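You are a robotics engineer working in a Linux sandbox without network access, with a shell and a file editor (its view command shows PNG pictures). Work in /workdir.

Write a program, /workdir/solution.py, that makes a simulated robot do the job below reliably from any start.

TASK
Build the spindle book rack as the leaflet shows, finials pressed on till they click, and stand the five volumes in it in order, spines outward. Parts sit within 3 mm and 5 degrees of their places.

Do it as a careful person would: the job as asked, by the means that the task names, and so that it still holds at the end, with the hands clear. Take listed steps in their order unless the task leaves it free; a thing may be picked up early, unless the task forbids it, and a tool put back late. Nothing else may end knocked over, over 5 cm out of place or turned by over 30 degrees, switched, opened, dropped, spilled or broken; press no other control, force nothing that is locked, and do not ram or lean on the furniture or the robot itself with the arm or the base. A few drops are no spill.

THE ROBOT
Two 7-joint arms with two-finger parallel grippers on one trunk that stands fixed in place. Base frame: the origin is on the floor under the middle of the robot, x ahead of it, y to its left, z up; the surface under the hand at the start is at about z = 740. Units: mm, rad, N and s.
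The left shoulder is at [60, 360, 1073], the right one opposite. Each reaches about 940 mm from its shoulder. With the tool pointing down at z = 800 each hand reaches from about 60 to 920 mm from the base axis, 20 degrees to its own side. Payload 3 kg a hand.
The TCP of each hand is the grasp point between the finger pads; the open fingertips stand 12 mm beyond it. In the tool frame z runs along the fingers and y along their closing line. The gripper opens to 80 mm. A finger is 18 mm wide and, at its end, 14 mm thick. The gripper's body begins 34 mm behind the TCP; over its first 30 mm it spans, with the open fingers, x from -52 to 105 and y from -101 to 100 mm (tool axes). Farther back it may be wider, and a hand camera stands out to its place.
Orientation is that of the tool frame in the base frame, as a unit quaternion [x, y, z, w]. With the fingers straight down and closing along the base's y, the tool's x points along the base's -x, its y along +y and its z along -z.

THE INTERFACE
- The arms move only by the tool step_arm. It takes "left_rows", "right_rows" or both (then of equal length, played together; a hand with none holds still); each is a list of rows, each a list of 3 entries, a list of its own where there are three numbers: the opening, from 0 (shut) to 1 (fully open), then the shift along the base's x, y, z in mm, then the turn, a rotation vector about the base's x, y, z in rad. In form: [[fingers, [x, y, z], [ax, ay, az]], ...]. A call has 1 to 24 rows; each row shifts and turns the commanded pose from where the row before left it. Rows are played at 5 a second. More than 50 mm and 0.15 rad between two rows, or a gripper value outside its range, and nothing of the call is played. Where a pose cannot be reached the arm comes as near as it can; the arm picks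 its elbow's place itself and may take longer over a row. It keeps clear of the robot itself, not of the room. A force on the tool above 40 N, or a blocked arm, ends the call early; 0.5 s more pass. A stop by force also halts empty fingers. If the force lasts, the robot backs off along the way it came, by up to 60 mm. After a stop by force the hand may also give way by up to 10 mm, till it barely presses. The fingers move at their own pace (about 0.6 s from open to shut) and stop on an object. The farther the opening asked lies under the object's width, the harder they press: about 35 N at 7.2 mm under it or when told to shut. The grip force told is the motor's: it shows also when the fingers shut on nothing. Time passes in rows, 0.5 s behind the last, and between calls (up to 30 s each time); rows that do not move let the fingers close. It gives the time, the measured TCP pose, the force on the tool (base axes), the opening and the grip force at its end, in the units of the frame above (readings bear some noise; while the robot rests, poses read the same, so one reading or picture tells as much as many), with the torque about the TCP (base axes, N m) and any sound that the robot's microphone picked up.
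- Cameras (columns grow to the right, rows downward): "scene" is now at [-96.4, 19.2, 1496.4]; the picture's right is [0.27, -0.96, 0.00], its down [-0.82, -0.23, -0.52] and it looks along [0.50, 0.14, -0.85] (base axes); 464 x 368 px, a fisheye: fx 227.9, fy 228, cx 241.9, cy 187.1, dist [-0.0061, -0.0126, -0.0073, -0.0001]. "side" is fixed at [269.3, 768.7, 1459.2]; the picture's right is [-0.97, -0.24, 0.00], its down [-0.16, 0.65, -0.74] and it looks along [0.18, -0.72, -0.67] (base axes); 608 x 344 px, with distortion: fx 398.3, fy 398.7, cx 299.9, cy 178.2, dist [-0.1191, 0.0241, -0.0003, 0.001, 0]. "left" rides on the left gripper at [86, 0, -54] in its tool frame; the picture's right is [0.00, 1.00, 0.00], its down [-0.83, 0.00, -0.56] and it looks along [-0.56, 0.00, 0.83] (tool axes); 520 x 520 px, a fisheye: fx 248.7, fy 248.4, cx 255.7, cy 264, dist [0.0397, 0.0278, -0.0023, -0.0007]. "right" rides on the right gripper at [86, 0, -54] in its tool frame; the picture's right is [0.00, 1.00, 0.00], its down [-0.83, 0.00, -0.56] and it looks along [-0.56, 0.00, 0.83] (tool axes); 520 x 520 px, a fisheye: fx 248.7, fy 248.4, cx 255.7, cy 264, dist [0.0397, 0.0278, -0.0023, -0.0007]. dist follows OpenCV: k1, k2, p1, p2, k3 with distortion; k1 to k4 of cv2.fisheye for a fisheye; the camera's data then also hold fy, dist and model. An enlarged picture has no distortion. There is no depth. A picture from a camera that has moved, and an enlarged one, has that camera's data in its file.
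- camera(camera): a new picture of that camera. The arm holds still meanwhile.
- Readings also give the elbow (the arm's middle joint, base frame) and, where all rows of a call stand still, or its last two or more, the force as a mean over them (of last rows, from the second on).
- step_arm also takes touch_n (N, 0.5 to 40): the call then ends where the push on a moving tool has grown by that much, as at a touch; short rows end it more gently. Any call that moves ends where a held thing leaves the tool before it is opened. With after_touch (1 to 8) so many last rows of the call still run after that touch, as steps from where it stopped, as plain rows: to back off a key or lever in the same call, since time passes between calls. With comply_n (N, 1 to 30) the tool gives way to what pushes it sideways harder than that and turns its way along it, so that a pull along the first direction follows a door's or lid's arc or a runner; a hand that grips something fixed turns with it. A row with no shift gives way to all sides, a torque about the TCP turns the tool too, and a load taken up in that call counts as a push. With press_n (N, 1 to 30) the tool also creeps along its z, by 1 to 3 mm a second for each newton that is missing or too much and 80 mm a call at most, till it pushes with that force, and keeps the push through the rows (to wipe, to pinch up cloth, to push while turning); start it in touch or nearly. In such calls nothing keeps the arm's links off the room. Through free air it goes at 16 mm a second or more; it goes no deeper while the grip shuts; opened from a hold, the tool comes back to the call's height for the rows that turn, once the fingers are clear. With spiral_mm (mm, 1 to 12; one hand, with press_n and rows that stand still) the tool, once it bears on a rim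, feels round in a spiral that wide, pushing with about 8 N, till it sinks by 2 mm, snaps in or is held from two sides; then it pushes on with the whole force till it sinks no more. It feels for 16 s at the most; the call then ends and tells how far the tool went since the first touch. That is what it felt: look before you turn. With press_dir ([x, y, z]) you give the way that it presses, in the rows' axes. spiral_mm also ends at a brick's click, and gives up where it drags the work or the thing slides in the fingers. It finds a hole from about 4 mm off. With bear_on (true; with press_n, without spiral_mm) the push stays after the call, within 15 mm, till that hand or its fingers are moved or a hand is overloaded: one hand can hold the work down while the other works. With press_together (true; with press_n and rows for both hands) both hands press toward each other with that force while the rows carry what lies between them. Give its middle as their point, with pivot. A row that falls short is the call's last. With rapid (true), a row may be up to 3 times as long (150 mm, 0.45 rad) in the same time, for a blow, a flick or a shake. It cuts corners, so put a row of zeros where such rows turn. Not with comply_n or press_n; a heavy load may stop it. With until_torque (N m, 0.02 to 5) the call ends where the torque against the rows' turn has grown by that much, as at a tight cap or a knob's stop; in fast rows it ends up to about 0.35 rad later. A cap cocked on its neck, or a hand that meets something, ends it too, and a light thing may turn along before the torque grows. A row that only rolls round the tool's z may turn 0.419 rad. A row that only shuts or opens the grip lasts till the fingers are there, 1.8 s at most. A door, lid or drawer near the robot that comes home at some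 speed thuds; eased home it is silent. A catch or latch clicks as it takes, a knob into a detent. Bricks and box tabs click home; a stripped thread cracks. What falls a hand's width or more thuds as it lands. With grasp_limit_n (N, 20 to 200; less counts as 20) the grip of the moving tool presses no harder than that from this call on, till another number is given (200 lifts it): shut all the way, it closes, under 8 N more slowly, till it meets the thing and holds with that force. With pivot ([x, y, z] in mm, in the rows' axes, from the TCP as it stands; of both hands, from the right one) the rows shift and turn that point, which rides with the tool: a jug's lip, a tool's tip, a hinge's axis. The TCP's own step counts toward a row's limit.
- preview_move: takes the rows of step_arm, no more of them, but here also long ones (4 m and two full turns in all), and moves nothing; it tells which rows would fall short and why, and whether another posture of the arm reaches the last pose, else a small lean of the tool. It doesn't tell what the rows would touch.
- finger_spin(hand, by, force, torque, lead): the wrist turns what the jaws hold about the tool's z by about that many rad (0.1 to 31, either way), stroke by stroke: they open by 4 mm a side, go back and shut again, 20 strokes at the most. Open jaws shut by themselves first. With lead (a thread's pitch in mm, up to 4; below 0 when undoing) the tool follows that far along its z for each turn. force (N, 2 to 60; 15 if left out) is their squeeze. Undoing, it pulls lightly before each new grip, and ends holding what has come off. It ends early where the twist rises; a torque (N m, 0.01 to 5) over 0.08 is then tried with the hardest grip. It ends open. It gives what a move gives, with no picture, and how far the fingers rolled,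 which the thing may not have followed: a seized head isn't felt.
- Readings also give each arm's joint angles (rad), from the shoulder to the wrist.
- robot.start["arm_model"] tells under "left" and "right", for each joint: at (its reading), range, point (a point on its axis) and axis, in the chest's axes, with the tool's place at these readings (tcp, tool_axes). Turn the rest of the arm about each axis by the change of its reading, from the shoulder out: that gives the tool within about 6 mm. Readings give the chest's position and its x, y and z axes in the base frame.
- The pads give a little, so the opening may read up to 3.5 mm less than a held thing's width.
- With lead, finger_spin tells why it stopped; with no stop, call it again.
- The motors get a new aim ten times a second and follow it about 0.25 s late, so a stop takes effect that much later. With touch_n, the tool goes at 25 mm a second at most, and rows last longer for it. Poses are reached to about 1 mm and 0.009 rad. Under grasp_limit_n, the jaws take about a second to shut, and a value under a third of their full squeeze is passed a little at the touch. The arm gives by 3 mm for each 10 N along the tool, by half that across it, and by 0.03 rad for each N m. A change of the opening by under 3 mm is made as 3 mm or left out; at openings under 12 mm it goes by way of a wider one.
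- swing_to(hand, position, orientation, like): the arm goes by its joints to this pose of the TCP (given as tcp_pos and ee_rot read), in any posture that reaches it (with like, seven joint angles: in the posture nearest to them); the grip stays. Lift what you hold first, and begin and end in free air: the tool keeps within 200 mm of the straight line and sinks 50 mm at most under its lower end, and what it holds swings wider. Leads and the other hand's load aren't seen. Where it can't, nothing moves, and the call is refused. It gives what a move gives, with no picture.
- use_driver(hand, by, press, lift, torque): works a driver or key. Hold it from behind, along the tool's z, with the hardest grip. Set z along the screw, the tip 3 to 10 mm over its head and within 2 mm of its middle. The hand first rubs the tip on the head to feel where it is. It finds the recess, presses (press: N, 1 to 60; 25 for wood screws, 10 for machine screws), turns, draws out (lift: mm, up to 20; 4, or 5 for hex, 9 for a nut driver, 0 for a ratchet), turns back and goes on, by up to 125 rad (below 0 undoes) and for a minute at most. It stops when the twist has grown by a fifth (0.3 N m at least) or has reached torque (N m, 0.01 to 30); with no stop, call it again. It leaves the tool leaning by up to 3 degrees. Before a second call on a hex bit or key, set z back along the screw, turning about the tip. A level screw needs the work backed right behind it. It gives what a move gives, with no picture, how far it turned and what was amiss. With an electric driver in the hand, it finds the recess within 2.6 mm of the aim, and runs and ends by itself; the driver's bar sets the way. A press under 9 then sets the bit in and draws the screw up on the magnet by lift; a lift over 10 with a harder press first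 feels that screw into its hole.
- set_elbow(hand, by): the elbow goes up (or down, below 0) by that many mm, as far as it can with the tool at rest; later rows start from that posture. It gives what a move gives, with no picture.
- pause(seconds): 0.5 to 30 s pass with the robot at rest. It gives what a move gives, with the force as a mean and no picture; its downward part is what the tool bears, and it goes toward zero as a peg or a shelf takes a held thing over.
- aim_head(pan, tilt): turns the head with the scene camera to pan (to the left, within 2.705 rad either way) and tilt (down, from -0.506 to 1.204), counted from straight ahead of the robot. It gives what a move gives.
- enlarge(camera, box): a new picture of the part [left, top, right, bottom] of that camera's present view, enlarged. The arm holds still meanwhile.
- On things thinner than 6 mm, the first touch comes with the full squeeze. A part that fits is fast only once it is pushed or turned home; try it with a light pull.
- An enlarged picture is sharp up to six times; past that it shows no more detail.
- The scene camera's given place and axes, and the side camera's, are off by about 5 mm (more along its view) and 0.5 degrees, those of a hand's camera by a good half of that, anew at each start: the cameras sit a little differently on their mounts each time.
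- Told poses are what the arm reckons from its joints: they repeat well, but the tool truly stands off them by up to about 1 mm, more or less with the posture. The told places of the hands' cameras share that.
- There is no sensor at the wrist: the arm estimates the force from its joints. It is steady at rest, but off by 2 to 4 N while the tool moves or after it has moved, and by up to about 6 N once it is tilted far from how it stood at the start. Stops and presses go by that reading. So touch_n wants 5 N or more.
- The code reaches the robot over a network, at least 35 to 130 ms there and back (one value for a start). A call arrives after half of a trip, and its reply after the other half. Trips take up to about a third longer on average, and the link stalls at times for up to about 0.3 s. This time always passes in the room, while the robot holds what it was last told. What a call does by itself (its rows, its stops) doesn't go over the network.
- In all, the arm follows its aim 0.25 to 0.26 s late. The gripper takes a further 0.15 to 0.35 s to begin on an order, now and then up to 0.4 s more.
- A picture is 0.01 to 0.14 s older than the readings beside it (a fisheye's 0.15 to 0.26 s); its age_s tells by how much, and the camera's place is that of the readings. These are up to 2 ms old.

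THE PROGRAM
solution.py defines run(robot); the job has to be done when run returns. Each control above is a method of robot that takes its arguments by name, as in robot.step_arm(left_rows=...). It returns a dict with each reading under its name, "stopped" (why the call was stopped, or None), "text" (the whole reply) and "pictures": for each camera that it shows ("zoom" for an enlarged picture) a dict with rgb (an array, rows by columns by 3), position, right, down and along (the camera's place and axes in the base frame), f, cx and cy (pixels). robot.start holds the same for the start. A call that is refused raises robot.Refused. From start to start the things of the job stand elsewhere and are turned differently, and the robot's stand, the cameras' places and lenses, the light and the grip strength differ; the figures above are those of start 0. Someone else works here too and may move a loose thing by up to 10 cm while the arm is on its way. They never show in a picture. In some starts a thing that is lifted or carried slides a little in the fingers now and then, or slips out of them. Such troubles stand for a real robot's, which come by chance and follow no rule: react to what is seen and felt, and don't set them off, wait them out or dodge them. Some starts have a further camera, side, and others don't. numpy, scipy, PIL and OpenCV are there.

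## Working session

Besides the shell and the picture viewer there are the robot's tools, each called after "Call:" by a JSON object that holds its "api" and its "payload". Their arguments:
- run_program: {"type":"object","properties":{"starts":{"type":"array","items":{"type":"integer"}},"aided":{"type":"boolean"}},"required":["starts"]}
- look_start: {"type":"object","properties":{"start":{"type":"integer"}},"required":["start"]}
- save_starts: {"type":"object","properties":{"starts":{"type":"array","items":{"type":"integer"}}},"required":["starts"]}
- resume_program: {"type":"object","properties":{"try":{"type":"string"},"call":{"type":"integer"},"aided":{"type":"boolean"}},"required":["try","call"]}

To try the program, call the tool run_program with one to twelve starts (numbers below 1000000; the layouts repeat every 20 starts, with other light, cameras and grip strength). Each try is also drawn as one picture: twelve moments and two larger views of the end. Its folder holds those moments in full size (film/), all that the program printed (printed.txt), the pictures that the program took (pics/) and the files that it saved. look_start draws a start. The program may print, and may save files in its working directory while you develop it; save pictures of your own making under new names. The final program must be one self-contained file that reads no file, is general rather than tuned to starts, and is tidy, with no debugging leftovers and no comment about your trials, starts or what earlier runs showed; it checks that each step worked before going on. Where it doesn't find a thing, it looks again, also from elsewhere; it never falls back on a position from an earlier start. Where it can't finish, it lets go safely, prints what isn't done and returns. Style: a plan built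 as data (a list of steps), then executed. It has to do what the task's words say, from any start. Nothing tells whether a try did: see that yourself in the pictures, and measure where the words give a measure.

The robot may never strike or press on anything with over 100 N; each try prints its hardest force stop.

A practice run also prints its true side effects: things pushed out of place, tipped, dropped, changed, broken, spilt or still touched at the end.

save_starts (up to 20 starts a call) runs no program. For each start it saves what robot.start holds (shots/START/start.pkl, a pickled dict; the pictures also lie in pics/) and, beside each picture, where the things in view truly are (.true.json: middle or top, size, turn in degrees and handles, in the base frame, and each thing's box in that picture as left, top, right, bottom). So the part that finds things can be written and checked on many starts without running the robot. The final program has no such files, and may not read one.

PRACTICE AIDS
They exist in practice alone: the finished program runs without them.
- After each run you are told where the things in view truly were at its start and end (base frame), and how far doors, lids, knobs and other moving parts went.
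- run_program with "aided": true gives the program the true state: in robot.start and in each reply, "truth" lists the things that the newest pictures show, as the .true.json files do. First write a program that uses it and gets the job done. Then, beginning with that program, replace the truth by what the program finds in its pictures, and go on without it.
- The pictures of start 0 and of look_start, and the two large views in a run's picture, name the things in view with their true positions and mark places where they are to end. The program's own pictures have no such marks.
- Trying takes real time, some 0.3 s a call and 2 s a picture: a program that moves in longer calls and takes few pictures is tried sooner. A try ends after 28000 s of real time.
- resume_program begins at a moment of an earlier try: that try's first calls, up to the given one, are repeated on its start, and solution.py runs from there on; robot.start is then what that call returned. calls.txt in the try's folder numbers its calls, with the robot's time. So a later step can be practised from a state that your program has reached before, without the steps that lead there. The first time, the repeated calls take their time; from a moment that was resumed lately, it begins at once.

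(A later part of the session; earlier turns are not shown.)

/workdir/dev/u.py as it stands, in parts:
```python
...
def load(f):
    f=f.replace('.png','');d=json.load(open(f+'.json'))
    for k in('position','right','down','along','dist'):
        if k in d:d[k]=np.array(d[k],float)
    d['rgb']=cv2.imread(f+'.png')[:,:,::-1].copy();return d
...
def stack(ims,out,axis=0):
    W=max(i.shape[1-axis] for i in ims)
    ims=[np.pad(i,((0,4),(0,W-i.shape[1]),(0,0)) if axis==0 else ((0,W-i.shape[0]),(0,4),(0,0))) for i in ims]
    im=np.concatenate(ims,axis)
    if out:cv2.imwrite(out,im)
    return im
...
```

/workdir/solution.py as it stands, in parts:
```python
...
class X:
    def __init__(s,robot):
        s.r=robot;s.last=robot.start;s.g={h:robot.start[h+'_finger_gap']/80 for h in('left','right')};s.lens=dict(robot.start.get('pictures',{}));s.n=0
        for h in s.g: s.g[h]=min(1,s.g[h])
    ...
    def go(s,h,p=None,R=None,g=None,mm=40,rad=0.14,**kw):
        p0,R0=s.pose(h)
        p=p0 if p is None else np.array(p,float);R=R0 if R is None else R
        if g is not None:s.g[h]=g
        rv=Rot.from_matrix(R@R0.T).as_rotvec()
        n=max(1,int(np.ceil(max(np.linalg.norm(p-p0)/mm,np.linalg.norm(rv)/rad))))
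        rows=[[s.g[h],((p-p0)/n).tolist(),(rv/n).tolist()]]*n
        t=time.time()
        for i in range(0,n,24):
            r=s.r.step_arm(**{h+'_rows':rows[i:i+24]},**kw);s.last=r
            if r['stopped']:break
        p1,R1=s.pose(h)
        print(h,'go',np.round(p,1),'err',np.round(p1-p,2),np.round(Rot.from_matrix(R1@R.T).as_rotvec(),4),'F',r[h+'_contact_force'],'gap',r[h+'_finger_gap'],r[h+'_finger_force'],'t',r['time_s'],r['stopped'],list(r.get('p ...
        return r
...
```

View /workdir/runs/009_start4/film.png

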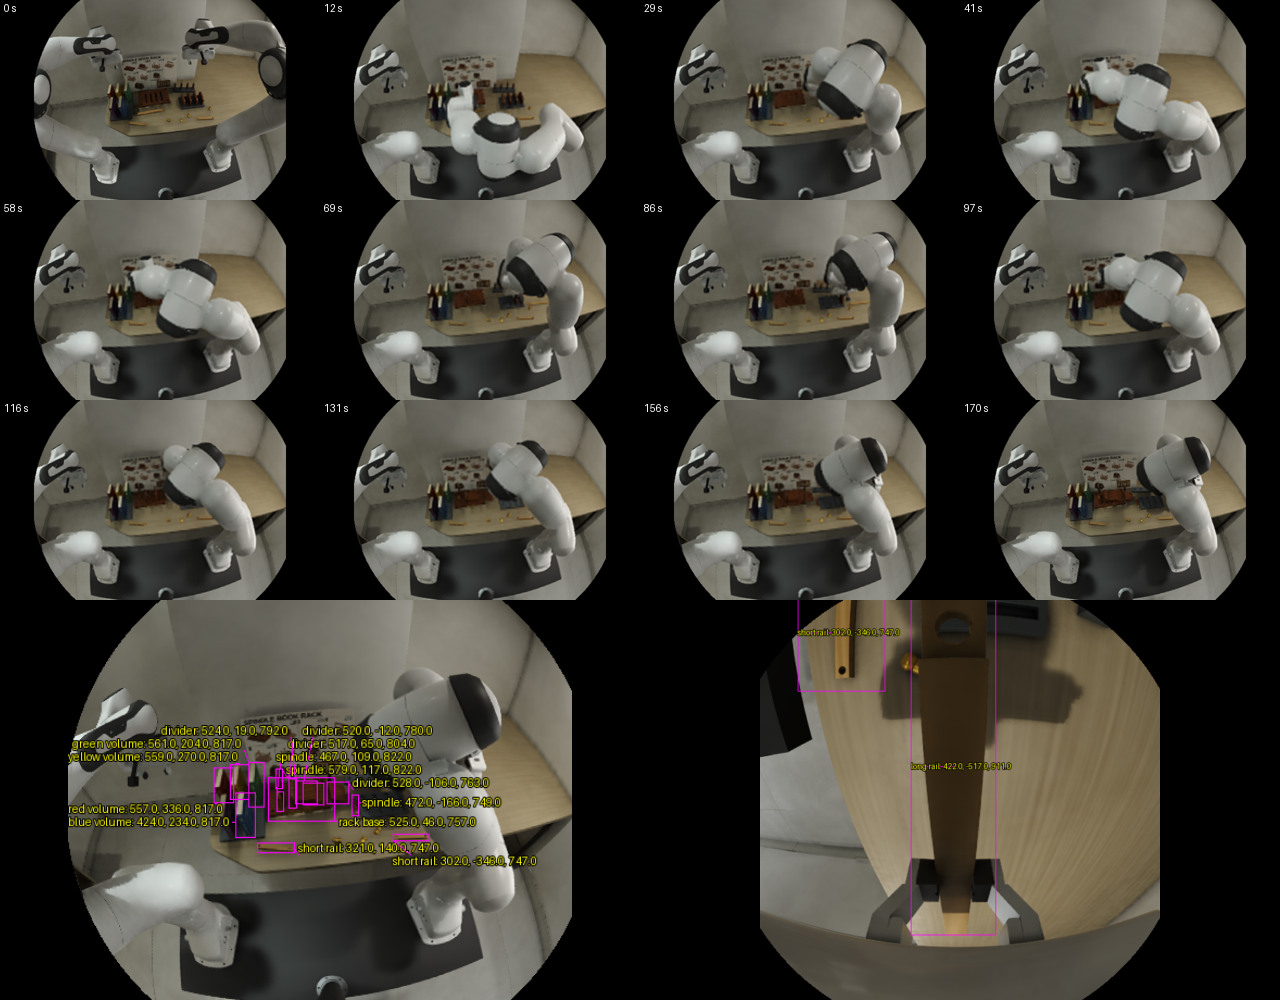

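```bash
cd /workdir
mkdir -p dev/src; cat > dev/src/10_geometry.py <<'E'
import itertools

import cv2
import numpy as np
from scipy.spatial.transform import Rotation

# ---------------------------------------------------------------- geometry
# Poses are 4 x 4 matrices in the base frame, lengths are mm, named angles are degrees.

X, Y, Z = np.eye(3)


def frame(position=(0, 0, 0), rotation=np.eye(3)):
    pose = np.eye(4)
    pose[:3, :3], pose[:3, 3] = rotation, position
    return pose


def shift(x=0.0, y=0.0, z=0.0):
    return frame((x, y, z))


def spin(rotvec):
    return Rotation.from_rotvec(rotvec).as_matrix()


def rotvec(rotation):
    return Rotation.from_matrix(rotation).as_rotvec()


def turn(axis, degrees):
    return frame(rotation=spin(axis * np.radians(degrees)))


def flat(x, y, z, yaw=0.0):
    return shift(x, y, z) @ turn(Z, yaw)


def nudge(six):
    """The small motion with these three shifts (mm) and three turns (rad)."""
    return frame(six[:3], spin(six[3:]))


def inverse(pose):
    return frame(-pose[:3, :3].T @ pose[:3, 3], pose[:3, :3].T)


def apply(pose, points):
    return np.asarray(points, float) @ pose[:3, :3].T + pose[:3, 3]


def where(pose):
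    return pose[:3, 3].copy()


def heading(pose):
    return np.degrees(np.arctan2(pose[1, 0], pose[0, 0]))


def wrap(degrees, period=360.0):
    return (degrees + period / 2) % period - period / 2


def length(vectors):
    return np.linalg.norm(vectors, axis=-1)


def unit(vectors):
    return vectors / np.maximum(length(vectors), 1e-9)[..., None]


def distance(a, b):
    return float(length(where(a) - where(b)))


def angle(a, b):
    return float(np.degrees(length(rotvec(a[:3, :3].T @ b[:3, :3]))))


DOWN = turn(Y, 180)


def pointing(position, yaw=0.0, tilt=0.0):
    """A tool pose with the fingers down; a tilt over 0 raises the camera, one under 0 lowers it."""
    return shift(*position) @ turn(Z, yaw) @ turn(Y, tilt) @ DOWN


class Boxes:
    """A set of solid boxes."""

    def __init__(self, poses=(), halves=()):
        self.poses = np.reshape(poses, (-1, 4, 4))
        self.halves = np.reshape(halves, (-1, 3))

    @classmethod
    def spanning(cls, *spans):
        """Each span is (x0, x1, y0, y1, z0, z1)."""
        spans = np.reshape(np.array(spans, float), (-1, 3, 2))
        return cls([frame(s.mean(1)) for s in spans], np.abs(np.diff(spans))[..., 0] / 2)

    def at(self, pose):
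        return Boxes(pose @ self.poses, self.halves)

    def grown(self, by):
        return Boxes(self.poses, self.halves + by)

    def __add__(self, other):
        return Boxes(np.concatenate([self.poses, other.poses]), np.concatenate([self.halves, other.halves]))

    def corners(self):
        signs = np.array(list(itertools.product((-1, 1), repeat=3)))
        return np.concatenate([apply(p, signs * h) for p, h in zip(self.poses, self.halves)])

    def local(self, points):
        return np.einsum("...bi,bij->...bj", points[..., None, :] - self.poses[:, :3, 3], self.poses[:, :3, :3])

    def distances(self, points):
        """From each point to each box."""
        return length(np.maximum(np.abs(self.local(points)) - self.halves, 0))

    def hide(self, points, eye):
        """Which of the points lie behind a box, seen from eye."""
        start = self.local(eye)
        ray = self.local(points) - start
        ray[np.abs(ray) < 1e-9] = 1e-9
        a, b = (-self.halves - start) / ray, (self.halves - start) / ray
        enter, leave = np.minimum(a, b).max(-1), np.maximum(a, b).min(-1)
        return ((enter < leave) & (enter < 1) & (leave > 0)).any(-1)

    def gaps(self, poses, others, cap=40.0):
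        """For each pose of this set, its least gap to the others (under 0: they overlap)."""
        poses = np.reshape(poses, (-1, 4, 4))
        least = np.full(len(poses), cap)
        mine = poses[:, None] @ self.poses
        rough = others.distances(mine[..., :3, 3]) - length(self.halves)[:, None]
        k, i, j = np.nonzero(rough < cap)
        a, b = mine[k, i, :3, :3].swapaxes(1, 2), others.poses[j, :3, :3].swapaxes(1, 2)
        crossed = np.cross(a[:, :, None], b[:, None]).reshape(-1, 9, 3)
        axes = np.concatenate([a, b, unit(crossed) * (length(crossed) > 1e-3)[..., None]], 1)
        apart = np.abs(np.einsum("nai,ni->na", axes, mine[k, i, :3, 3] - others.poses[j, :3, 3]))
        for box_axes, halves in ((a, self.halves[i]), (b, others.halves[j])):
            apart -= np.einsum("nab,nb->na", np.abs(axes @ box_axes.swapaxes(1, 2)), halves)
        apart[length(axes) < 0.5] = -np.inf
        np.minimum.at(least, k, apart.max(1, initial=-np.inf))
        return least


E
cat > dev/src/40_arm.py <<'E'
# ---------------------------------------------------------------- the arms

PALM = Boxes.spanning(
    (-20, 20, -101, 101, -112, -34),
    (-52, 32, -18, 18, -100, -46),
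    (30, 84, -6, 6, -102, -68),
    (-45, 45, -97, 97, -160, -112),
) + Boxes([shift(92, 0, -68) @ turn(Y, -34)], [(12.5, 17, 12.5)])


def fingers(gap):
    spans = [(-9, 9, 0, 14.5, -7, 12), (-10, 10, 4, 21, -15, -7), (-10.5, 10.5, 9, 27.5, -34, -15)]
    return Boxes.spanning(*[(x0, x1, side * (gap / 2 + y0), side * (gap / 2 + y1), z0, z1)
                            for side in (-1, 1) for x0, x1, y0, y1, z0, z1 in spans])


class Kinematics:
    """The joints of one arm, for finding out beforehand which poses it can take."""

    def __init__(self, model, chest):
        self.zero = np.array(model["at"])
        self.low, self.high = np.array(model["range"]).T
        self.points = np.array(model["point"]) + chest
        self.axes = unit(np.array(model["axis"]))
        self.tool = frame(np.array(model["tcp"]) + chest,
                          Rotation.from_matrix(np.array(model["tool_axes"]).T).as_matrix())
        self.shoulder = self.points[0]
        self.rest = np.array([0.0, 0.3, 0.0, 1.9, 0.0, 0.94, 0.0])
        self.side = float(np.sign(self.shoulder[1]))

    def forward(self, angles):
        """Tool poses, and a point on and the direction of each joint's axis."""
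        moved = np.tile(np.eye(4), (len(angles), 1, 1))
        points, axes = [], []
        for j in range(7):
            points.append(moved[:, :3, :3] @ self.points[j] + moved[:, :3, 3])
            axes.append(moved[:, :3, :3] @ self.axes[j])
            joint = np.tile(np.eye(4), (len(angles), 1, 1))
            joint[:, :3, :3] = spin(np.outer(angles[:, j] - self.zero[j], self.axes[j]))
            joint[:, :3, 3] = self.points[j] - joint[:, :3, :3] @ self.points[j]
            moved = moved @ joint
        return moved @ self.tool, np.stack(points, 1), np.stack(axes, 1)

    def split(self, poses):
        """Each pose's bearing from the shoulder, its yaw within the wrist's range, and its lean."""
        offset = poses[..., :3, 3] - self.shoulder
        bearing = np.degrees(np.arctan2(offset[..., 1], offset[..., 0]))
        upright = poses[..., :3, :3] @ DOWN[:3, :3].T
        yaw = np.degrees(np.arctan2(upright[..., 1, 0] - upright[..., 0, 1], upright[..., 0, 0] + upright[..., 1, 1]))
        middle = bearing + self.side * np.degrees(self.low[6] + self.high[6]) / 2
        yaw = middle + wrap(yaw - middle)
        return bearing, yaw, rotvec(spin(np.multiply.outer(-np.radians(yaw), Z)) @ upright)

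    def solve(self, poses):
        """Joint angles with the elbow up, and how far they stay from their limits (under 0: out of reach)."""
        poses = np.reshape(poses, (-1, 4, 4))
        bearing, yaw, _ = self.split(poses)
        angles = np.tile(self.rest, (len(poses), 1))
        angles[:, 0] = -self.side * np.radians(bearing)
        angles[:, 6] = self.side * np.radians(yaw - bearing)
        weights = np.array([1, 1, 0.35, 1, 1, 1, 1])
        for step in range(30):
            tool, points, axes = self.forward(angles)
            error = np.concatenate([(poses[:, :3, 3] - tool[:, :3, 3]) / 300,
                                    rotvec(poses[:, :3, :3] @ tool[:, :3, :3].swapaxes(1, 2))], 1)
            jacobian = np.concatenate([np.cross(axes, tool[:, None, :3, 3] - points) / 300, axes], 2).swapaxes(1, 2)
            pull = np.zeros_like(angles)
            if step < 20:
                pull[:, 2], pull[:, 4] = -0.4 * angles[:, 2], -0.08 * angles[:, 4]
            weighted = jacobian * weights
            system = weighted @ jacobian.swapaxes(1, 2) + 0.002 * np.eye(6)
            wanted = np.linalg.solve(system, error[..., None] - jacobian @ pull[..., None])
            change = pull + (weighted.swapaxes(1, 2) @ wanted)[..., 0]
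            change *= np.minimum(1, 0.4 / np.maximum(np.abs(change).max(1, keepdims=True), 1e-9))
            angles = np.clip(angles + change, self.low, self.high)
            angles[:, 3] = np.maximum(angles[:, 3], 0.62)
        spare = np.minimum(angles - self.low, self.high - angles)
        spare[:, 3] = np.minimum(spare[:, 3], angles[:, 3] - 0.62)
        return angles, np.where(length(error) < 0.005, spare.min(1), -1.0)

    def link_gaps(self, angles, obstacles):
        """The least gap between the arm's links, taken as balls, and the obstacles."""
        tool, points, axes = self.forward(angles)
        elbow, wrist, back = points[:, 3], points[:, 5], -tool[:, :3, 2]
        balls = [(tool[:, :3, 3] + 185 * back, 52), (tool[:, :3, 3] + 225 * back, 52), (wrist, 62),
                 (wrist + 60 * axes[:, 5], 55), (wrist - 60 * axes[:, 5], 55)]
        balls += [(wrist + share * (elbow - wrist), 85) for share in (0.25, 0.5, 0.75, 1.0)]
        return np.min([obstacles.distances(centre).min(1) - radius for centre, radius in balls], 0)

    def between(self, start, goal, step=25.0):
        """Poses along the straight way from start (left out) to goal, turning as the wrist allows."""
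        _, (yaw0, yaw1), (lean0, lean1) = self.split(np.array([start, goal]))
        turning = np.hypot(np.radians(yaw1 - yaw0), length(lean1 - lean0))
        count = max(1, int(np.ceil(max(distance(start, goal), 280 * turning) / step)))
        poses = [flat(*(where(start) + share * (where(goal) - where(start))), yaw0 + share * (yaw1 - yaw0))
                 @ frame(rotation=spin(lean0 + share * (lean1 - lean0))) @ DOWN
                 for share in np.arange(1, count + 1) / count]
        return poses


E
cat > dev/k.py <<'E'
import sys,pickle,time,re,glob
exec(open('dev/src/10_geometry.py').read()+open('dev/src/40_arm.py').read())
np.set_printoptions(precision=2,suppress=True,linewidth=160)
d=pickle.load(open('shots/4/start.pkl','rb'))
K={h:Kinematics(d['arm_model'][h],np.array(d['chest position'])) for h in('left','right')}
for s in (0,1,2):
    e=pickle.load(open(f'shots/{s}/start.pkl','rb'))
    for h in K:
        T=frame(e[h+'_tcp_pos'],Rotation.from_quat(e[h+'_ee_rot']).as_matrix())
        t=time.time();q,m=K[h].solve(T);print(h,q[0],m,e[h+'_joint angles'],time.time()-t)
for h in K:
  for p,yaw,tilt in [((580,110,870),0,-42),((580,110,870),40,-42),((580,110,870),-40,-42),((820,110,870),0,-42),((820,110,870),40,-42),((350,-100,756),0,48),((350,-100,756),90,48),((350,-100,756),180,48),((350,-100,756),-90,48),((864,-315*-K[h].side,800),0,0),((850,-315*-K[h].side,800),0,0)]:
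    q,m=K[h].solve(pointing(p,yaw,tilt));print(h,p,yaw,tilt,q[0],m,K[h].forward(q)[1][0,3])
P=np.array([pointing((500,0,800),y,0) for y in range(300)]);t=time.time();K['left'].solve(P);print(time.time()-t)
E
python3 dev/k.py
```

```text
left [ 0.17 -0.11 -0.    2.43  0.    0.82  0.17] [0.61] [0.094, -0.106, 0.077, 2.426, 0.01, 0.822, 0.164] 0.024274349212646484
right [0.31 0.37 0.   1.72 0.   1.05 0.32] [1.1] [0.557, 0.384, -0.276, 1.719, 0.117, 1.056, 0.243] 0.01747584342956543
left [ 0.25 -0.15 -0.    2.19  0.    1.11  0.25] [0.85] [0.134, -0.155, 0.108, 2.19, 0.019, 1.107, 0.234] 0.01643824577331543
right [ 0.21 -0.06  0.    2.32 -0.    0.88  0.21] [0.71] [0.127, -0.059, 0.086, 2.321, 0.007, 0.88, 0.209] 0.017286062240600586
left [ 0.16 -0.35 -0.    2.44  0.    1.05  0.16] [0.59] [0.063, -0.354, 0.091, 2.443, 0.037, 1.052, 0.129] 0.01941680908203125
right [ 0.28  0.22 -0.    1.73 -0.    1.2   0.29] [1.11] [0.215, 0.22, 0.075, 1.728, -0.021, 1.196, 0.298] 0.0155181884765625
left (580, 110, 870) 0 -42 [ 0.26  0.35  0.15  2.23 -1.97  0.33  2.08] [-1.] [ 235.96  299.6  1341.14]
left (580, 110, 870) 40 -42 [ 0.68  0.39 -0.11  2.16 -1.16  0.73  2.08] [-1.] [ 218.52  244.4  1333.78]
left (580, 110, 870) -40 -42 [ 0.23  0.47  0.05  2.43 -0.56 -0.5   0.16] [0.07] [ 268.94  306.8  1318.01]
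left (820, 110, 870) 0 -42 [ 0.37  0.86 -0.13  1.5  -0.95  0.14  1.22] [0.71] [ 336.98  264.13 1216.68]
left (820, 110, 870) 40 -42 [ 0.45  0.94 -0.06  1.27 -0.9   0.8   1.73] [0.35] [ 335.17  232.34 1193.57]
left (350, -100, 756) 0 48 [0.8  0.84 0.03 1.71 0.58 1.29 0.46] [0.89] [ 260.39  150.81 1223.36]
left (350, -100, 756) 90 48 [ 0.43  0.89  0.27  2.31 -0.79 -0.58 -3.38] [-1.] [ 319.13  216.81 1210.46]
left (350, -100, 756) 180 48 [ 1.19  0.61 -0.04  2.18 -1.64  0.73 -0.48] [0.86] [ 156.59  130.46 1283.91]
left (350, -100, 756) -90 48 [ 1.14  0.94 -0.02  1.49 -0.31  1.5  -0.29] [0.79] [ 188.1    85.01 1193.41]
left (864, 315.0, 800) 0 0 [ 0.06  1.36 -0.    0.62  0.    1.23  0.06] [-1.] [ 385.73  341.87 1058.73]
left (850, 315.0, 800) 0 0 [0.06 1.2  0.   0.85 0.   1.09 0.06] [0.23] [ 383.85  341.65 1110.33]
right (580, 110, 870) 0 -42 [ 0.81  0.61 -0.05  1.83 -1.31  0.48  1.92] [0.16] [ 235.02 -182.85 1284.23]
right (580, 110, 870) 40 -42 [ 0.79  0.65 -0.03  2.05  0.1  -0.28 -0.04] [0.29] [ 243.15 -180.4  1275.07]
right (580, 110, 870) -40 -42 [ 0.93  0.75 -0.06  1.54 -0.83  1.04  2.08] [-1.] [ 228.57 -140.71 1246.63]
right (820, 110, 870) 0 -42 [ 0.61  1.28 -0.05  0.74 -0.64  0.59  1.05] [0.12] [ 329.97 -176.5  1085.49]
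right (820, 110, 870) 40 -42 [ 0.54  1.21  0.04  0.94  0.26  0.28 -0.38] [0.32] [ 336.66 -190.08 1108.83]
right (350, -100, 756) 0 48 [0.54 0.59 0.02 2.2  0.44 1.15 0.21] [0.84] [ 268.56 -232.65 1289.58]
right (350, -100, 756) 90 48 [ 0.94  0.58 -0.02  2.23 -0.51  1.12 -0.23] [0.81] [ 203.13 -165.52 1292.83]
right (350, -100, 756) 180 48 [ 0.92  0.39 -0.01  2.65 -2.16  0.78 -0.11] [0.39] [ 180.16 -203.97 1333.43]
right (350, -100, 756) -90 48 [0.52 0.4  0.01 2.63 2.01 0.78 0.13] [0.41] [ 231.96 -259.89 1331.85]
right (864, -315.0, 800) 0 0 [ 0.06  1.36 -0.    0.62  0.    1.23  0.06] [-1.] [ 385.82 -341.66 1059.07]
right (850, -315.0, 800) 0 0 [0.06 1.2  0.   0.85 0.   1.09 0.06] [0.23] [ 383.9  -341.44 1110.63]
0.05626273155212402
```

```bash
cd /workdir; cat > dev/src/30_view.py <<'E'
# ---------------------------------------------------------------- pictures

def camera_pose(picture):
    axes = np.array([picture["right"], picture["down"], picture["along"]]).T
    return frame(picture["position"], Rotation.from_matrix(axes).as_matrix())


def pixels(lens, local):
    """Where points, given in the camera's own frame, show in a picture with this lens."""
    x, y, z = np.moveaxis(local, -1, 0)
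    if lens.get("model") == "fisheye":
        radius = np.maximum(np.hypot(x, y), 1e-9)
        theta = np.arctan2(radius, z)
        scale = theta * np.polyval([*lens["dist"][::-1], 1], theta ** 2) / radius
    else:
        scale = 1 / np.maximum(z, 1e-3)
    return np.stack([lens["cx"] + lens["f"] * x * scale, lens["cy"] + lens.get("fy", lens["f"]) * y * scale], -1)


class View:
    """A picture as brightness, redness and yellowness (all logarithmic), with its camera."""

    def __init__(self, picture, correction=np.eye(4), blinds=None):
        self.lens = picture
        self.pose = camera_pose(picture) @ correction
        self.eye = where(self.pose)
        self.blinds = blinds or Boxes()
        r, g, b = np.moveaxis(np.log(cv2.GaussianBlur(picture["rgb"].astype(np.float32), (0, 0), 0.7) + 6), -1, 0)
        self.colours = np.dstack([(r + g + b) / 3, r - g, g - b])

    def project(self, points):
        return pixels(self.lens, apply(inverse(self.pose), points))

    def covers(self, points, border=3):
        local = apply(inverse(self.pose), points)
        height, width = self.colours.shape[:2]
        u, v = np.moveaxis(pixels(self.lens, local), -1, 0)
        inside = (u > border) & (u < width - 1 - border) & (v > border) & (v < height - 1 - border)
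        return inside & (local[..., 2] > 0.45 * length(local))

    def sample(self, spots):
        grid = spots.reshape(len(spots), -1, 2).astype(np.float32)
        found = cv2.remap(self.colours, grid, None, cv2.INTER_LINEAR, borderMode=cv2.BORDER_REPLICATE)
        return found.reshape(*spots.shape[:-1], 3)


E
cat > dev/src/45_hand.py <<'E'
class Trouble(Exception):
    """A step did not go as planned."""


class Hand:
    """One arm with its gripper and camera."""

    def __init__(self, robot, name):
        self.robot, self.name = robot, name
        self.kinematics = Kinematics(robot.start["arm_model"][name], np.array(robot.start["chest position"]))
        self.read(robot.start)
        self.aim = self.pose.copy()
        self.opening = min(self.gap, 80.0)
        self.lens = robot.start["pictures"][name]
        self.mount = inverse(self.pose) @ camera_pose(self.lens)
        self.correction = np.eye(4)

    def read(self, reply):
        self.reply = reply
        self.pose = frame(reply[self.name + "_tcp_pos"], Rotation.from_quat(reply[self.name + "_ee_rot"]).as_matrix())
        self.gap = reply[self.name + "_finger_gap"]
        self.force = np.array(reply[self.name + "_contact_force"])
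        self.angles = np.array(reply[self.name + "_joint angles"])

    def rows(self, poses):
        return [[self.opening / 80, (where(b) - where(a)).tolist(), rotvec(b[:3, :3] @ a[:3, :3].T).tolist()]
                for a, b in zip([self.aim, *poses], poses)]

    def play(self, poses, **options):
        """Goes through the poses, one a row. Gives the reason if the arm was stopped."""
        for first in range(0, len(poses), 24):
            some = poses[first:first + 24]
            self.read(self.robot.step_arm(**{self.name + "_rows": self.rows(some)}, **options))
            self.aim = some[-1].copy()
            if self.reply["stopped"] or distance(self.aim, self.pose) > 2.5 or angle(self.aim, self.pose) > 1.5:
                self.aim = self.pose.copy()
            if self.reply["stopped"]:
                return self.reply["stopped"]
        return None

    def line(self, goal, step=25.0, **options):
        return self.play(self.kinematics.between(self.aim, goal, step) + [goal], **options)

    def set_fingers(self, opening):
        self.opening = float(np.clip(opening, 0, 80))
        self.play([self.aim])

    def blinds(self):
        return (PALM.grown(-1)[:1] + fingers(self.gap).grown(0.7)).at(self.pose)

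    def look(self, points=None):
        """A new picture, enlarged to these points if there are any."""
        if points is None:
            picture = self.robot.camera(camera=self.name)["pictures"][self.name]
        else:
            spots = pixels(self.lens, apply(inverse(self.pose @ self.mount @ self.correction), points))
            size = self.lens["rgb"].shape[1::-1]
            middle, half = (spots.max(0) + spots.min(0)) / 2, np.maximum(np.ptp(spots, axis=0) / 2, 30)
            low = np.clip(middle - half, 0, np.subtract(size, 60))
            box = [*low, *np.clip(middle + half, low + 40, size)]
            picture = self.robot.enlarge(camera=self.name, box=[float(v) for v in box])["pictures"]["zoom"]
        return View(picture, self.correction, self.blinds())


E
python3 - <<'E'
import re
p='dev/src/10_geometry.py';s=open(p).read()
s=s.replace('''    def corners(self):''','''    def __getitem__(self, some):
        return Boxes(self.poses[some], self.halves[some])

    def corners(self):''');open(p,'w').write(s)
E
cat > dev/build.sh <<'E'
#!/bin/bash
# build.sh [tail files]: sources + optional dev tail -> solution.py
cd /workdir; cat dev/src/*.py "$@" > solution.py; python3 -m py_compile solution.py && wc -l solution.py
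E
chmod +x dev/build.sh
cat > dev/t_collect.py <<'E'
import pickle,time
def run(robot):
    truth=robot.start['truth']
    truth=truth['things'] if isinstance(truth,dict) else truth
    H={n:Hand(robot,n) for n in('left','right')};L,R=H['left'],H['right']
    data=[]
    def snap(h,tag,pts=None):
        v=h.look(pts);tr=None
        data.append(dict(tag=tag,hand=h.name,pic=v.lens,pose=h.pose.copy(),gap=h.gap,mount=h.mount,angles=h.angles));return v
    def T(n): return [t for t in truth if t['name']==n]
    b=T('rack base')[0];bx,by,_=b['centre'];B=flat(bx,by,740,b['yaw'])
    base=Boxes.spanning((-128,128,-82,82,20,34)).at(B).corners()
    def go(h,p,yaw=0,tilt=0):
        for t in [tilt,-10,-20,-30,-40]:
            if t>tilt: continue
            g=pointing(p,yaw,t)
            if h.kinematics.solve(g)[1][0]>0.1: break
        r=h.line(g,40)
        if r or distance(h.pose,g)>3: print('!!',r,p,distance(h.pose,g))
    for h in (L,R): go(h,(330,430*h.kinematics.side,1080))
    for h in (R,L):
        s=h.kinematics.side
        go(h,(400,150*s,1080));snap(h,'first')
        go(h,(bx-130,by+380*s,1000));snap(h,'out')
        go(h,(bx-10,by+260*s,1010));snap(h,'back')
        go(h,(bx-130,by+110*s,1000));snap(h,'in');snap(h,'base',base)
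        snap(h,'leaflet',[(bx+110,by-200,760),(bx+110,by+200,760),(bx+150,by-200,950),(bx+150,by+200,950)])
        snap(h,'fingers',Boxes.spanning((-9,9,-56,56,-12,14)).at(h.pose).corners())
        h.set_fingers(20);h.play([h.aim])
        snap(h,'fingers',Boxes.spanning((-9,9,-28,28,-12,14)).at(h.pose).corners())
        go(h,(bx-10,by+20*s,980));snap(h,'over');snap(h,'base',base)
        snap(h,'leaflet',[(bx+110,by-200,760),(bx+110,by+200,760),(bx+150,by-200,950),(bx+150,by+200,950)])
        go(h,(bx-20,by+10*s,930));snap(h,'base',base)
        h.set_fingers(34)
        names=('divider','spindle') if h is R else ('green volume','blue volume')
        for n in names:
            t=T(n)
            if not t: continue
            t=t[len(t)//2];P=flat(*t['centre'],t['yaw']);top=t['foot_top_z'][1]
            go(h,(*where(h.pose)[:2],980));go(h,(*t['centre'][:2],980))
            go(h,(*t['centre'][:2],top+40),0 if n=='spindle' else t['yaw']+90)
            snap(h,n,Boxes([P],[np.array(t['size'])/2+6]).corners())
        go(h,(*where(h.pose)[:2],980))
        go(h,(330,430*s,1080))
    pickle.dump(dict(data=data,truth=truth,start={k:v for k,v in robot.start.items() if k not in('pictures','text')}),open('data.pkl','wb'))
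E
dev/build.sh dev/t_collect.py
```

```text
405 solution.py
```

Call:
{"api": "run_program", "payload": {"starts": [24,35], "aided": true}}

```text
start 24: the program ran to its end; ended at 62 s after 64 calls; force stops 0; side effects: none; picture: runs/010_start24/film.png
truly, at the start (base frame, mm): rack base middle [531.0, 10.0, 757.0], turned -86.0 degrees; spindle middle [597.0, -169.0, 796.0], turned -6.0 degrees; spindle middle [592.0, -219.0, 796.0], turned -6.0 degrees; spindle middle [587.0, -268.0, 796.0], turned -6.0 degrees; spindle middle [582.0, -318.0, 796.0], turned -6.0 degrees; long rail middle [408.0, 46.0, 747.0], turned -85.0 degrees; short rail middle [321.0, 140.0, 747.0], turned 169.0 degrees; short rail middle [302.0, -346.0, 747.0], turned -7.0 degrees; divider middle [459.0, -204.0, 784.0], turned -90.0 degrees; divider middle [459.0, -252.0, 784.0], turned -90.0 degrees; divider middle [459.0, -300.0, 784.0], turned -90.0 degrees; divider middle [459.0, -348.0, 784.0], turned -90.0 degrees; red volume middle [557.0, 336.0, 817.0], turned -89.0 degrees; blue volume middle [424.0, 234.0, 817.0], turned -89.0 degrees; yellow volume middle [559.0, 270.0, 817.0], turned -89.0 degrees; green volume middle [561.0, 204.0, 817.0], turned -89.0 degrees
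truly, at the end (base frame, mm): rack base middle [531.0, 10.0, 757.0], turned -86.0 degrees; spindle middle [597.0, -169.0, 796.0], turned -6.0 degrees; spindle middle [592.0, -219.0, 796.0], turned -6.0 degrees; spindle middle [587.0, -268.0, 796.0], turned -6.0 degrees; spindle middle [582.0, -318.0, 796.0], turned -6.0 degrees; long rail middle [408.0, 46.0, 747.0], turned -85.0 degrees; short rail middle [321.0, 140.0, 747.0], turned 169.0 degrees; short rail middle [302.0, -346.0, 747.0], turned -7.0 degrees; divider middle [459.0, -204.0, 784.0], turned -90.0 degrees; divider middle [459.0, -252.0, 784.0], turned -90.0 degrees; divider middle [459.0, -300.0, 784.0], turned -90.0 degrees; divider middle [459.0, -348.0, 784.0], turned -90.0 degrees; red volume middle [557.0, 336.0, 817.0], turned -89.0 degrees; blue volume middle [424.0, 234.0, 817.0], turned -89.0 degrees; yellow volume middle [559.0, 270.0, 817.0], turned -89.0 degrees; green volume middle [561.0, 204.0, 817.0], turned -89.0 degrees

start 35: the program ran to its end; ended at 61 s after 64 calls; force stops 0; side effects: none; picture: runs/010_start35/film.png
truly, at the start (base frame, mm): rack base middle [710.0, 170.0, 757.0], turned -90.0 degrees; spindle middle [798.0, 4.0, 796.0], turned -2.0 degrees; spindle middle [796.0, -46.0, 796.0], turned -2.0 degrees; spindle middle [794.0, -96.0, 796.0], turned -2.0 degrees; spindle middle [792.0, -146.0, 796.0], turned -2.0 degrees; long rail middle [811.0, 188.0, 747.0], turned 90.0 degrees; short rail middle [523.0, 296.0, 747.0], turned 13.0 degrees; short rail middle [640.0, -266.0, 747.0], turned -155.0 degrees; divider middle [694.0, 7.0, 784.0], turned -89.0 degrees; divider middle [694.0, -41.0, 784.0], turned -89.0 degrees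; divider middle [695.0, -89.0, 784.0], turned -89.0 degrees; divider middle [695.0, -137.0, 784.0], turned -89.0 degrees; red volume middle [763.0, 481.0, 817.0], turned -90.0 degrees; blue volume middle [627.0, 382.0, 817.0], turned -90.0 degrees; yellow volume middle [763.0, 415.0, 817.0], turned -90.0 degrees; green volume middle [763.0, 349.0, 817.0], turned -90.0 degrees
truly, at the end (base frame, mm): rack base middle [710.0, 170.0, 757.0], turned -90.0 degrees; spindle middle [798.0, 4.0, 796.0], turned -2.0 degrees; spindle middle [796.0, -46.0, 796.0], turned -2.0 degrees; spindle middle [794.0, -96.0, 796.0], turned -2.0 degrees; spindle middle [792.0, -146.0, 796.0], turned -2.0 degrees; long rail middle [811.0, 188.0, 747.0], turned 90.0 degrees; short rail middle [523.0, 296.0, 747.0], turned 13.0 degrees; short rail middle [640.0, -266.0, 747.0], turned -155.0 degrees; divider middle [694.0, 7.0, 784.0], turned -89.0 degrees; divider middle [694.0, -41.0, 784.0], turned -89.0 degrees; divider middle [695.0, -89.0, 784.0], turned -89.0 degrees; divider middle [695.0, -137.0, 784.0], turned -89.0 degrees; red volume middle [763.0, 481.0, 817.0], turned -90.0 degrees; blue volume middle [627.0, 382.0, 817.0], turned -90.0 degrees; yellow volume middle [763.0, 415.0, 817.0], turned -90.0 degrees; green volume middle [763.0, 349.0, 817.0], turned -90.0 degrees
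```

```bash
cd /workdir; ls runs; ls runs/01[01]*
```

```text
002_start4
003_start4
004_start9
005_start4
006_start4
007_start4
008_start4
009_start4
010_start24
010_start35
runs/010_start24:
calls.txt
data.pkl
film
film.png
pics
printed.txt
solution.py

runs/010_start35:
calls.txt
data.pkl
film
film.png
pics
printed.txt
solution.py
```

```bash
cd /workdir; ls; ls dev dev/src; wc -l dev/src/*.py
```

```text
__pycache__
dev
pics
runs
shots
solution.py
start0
tmp
dev:
build.sh
k.py
src
t_collect.py
u.py
x0.py
x1.py

dev/src:
10_geometry.py
30_view.py
40_arm.py
45_hand.py
  150 dev/src/10_geometry.py
   46 dev/src/30_view.py
  100 dev/src/40_arm.py
   64 dev/src/45_hand.py
  360 total
```

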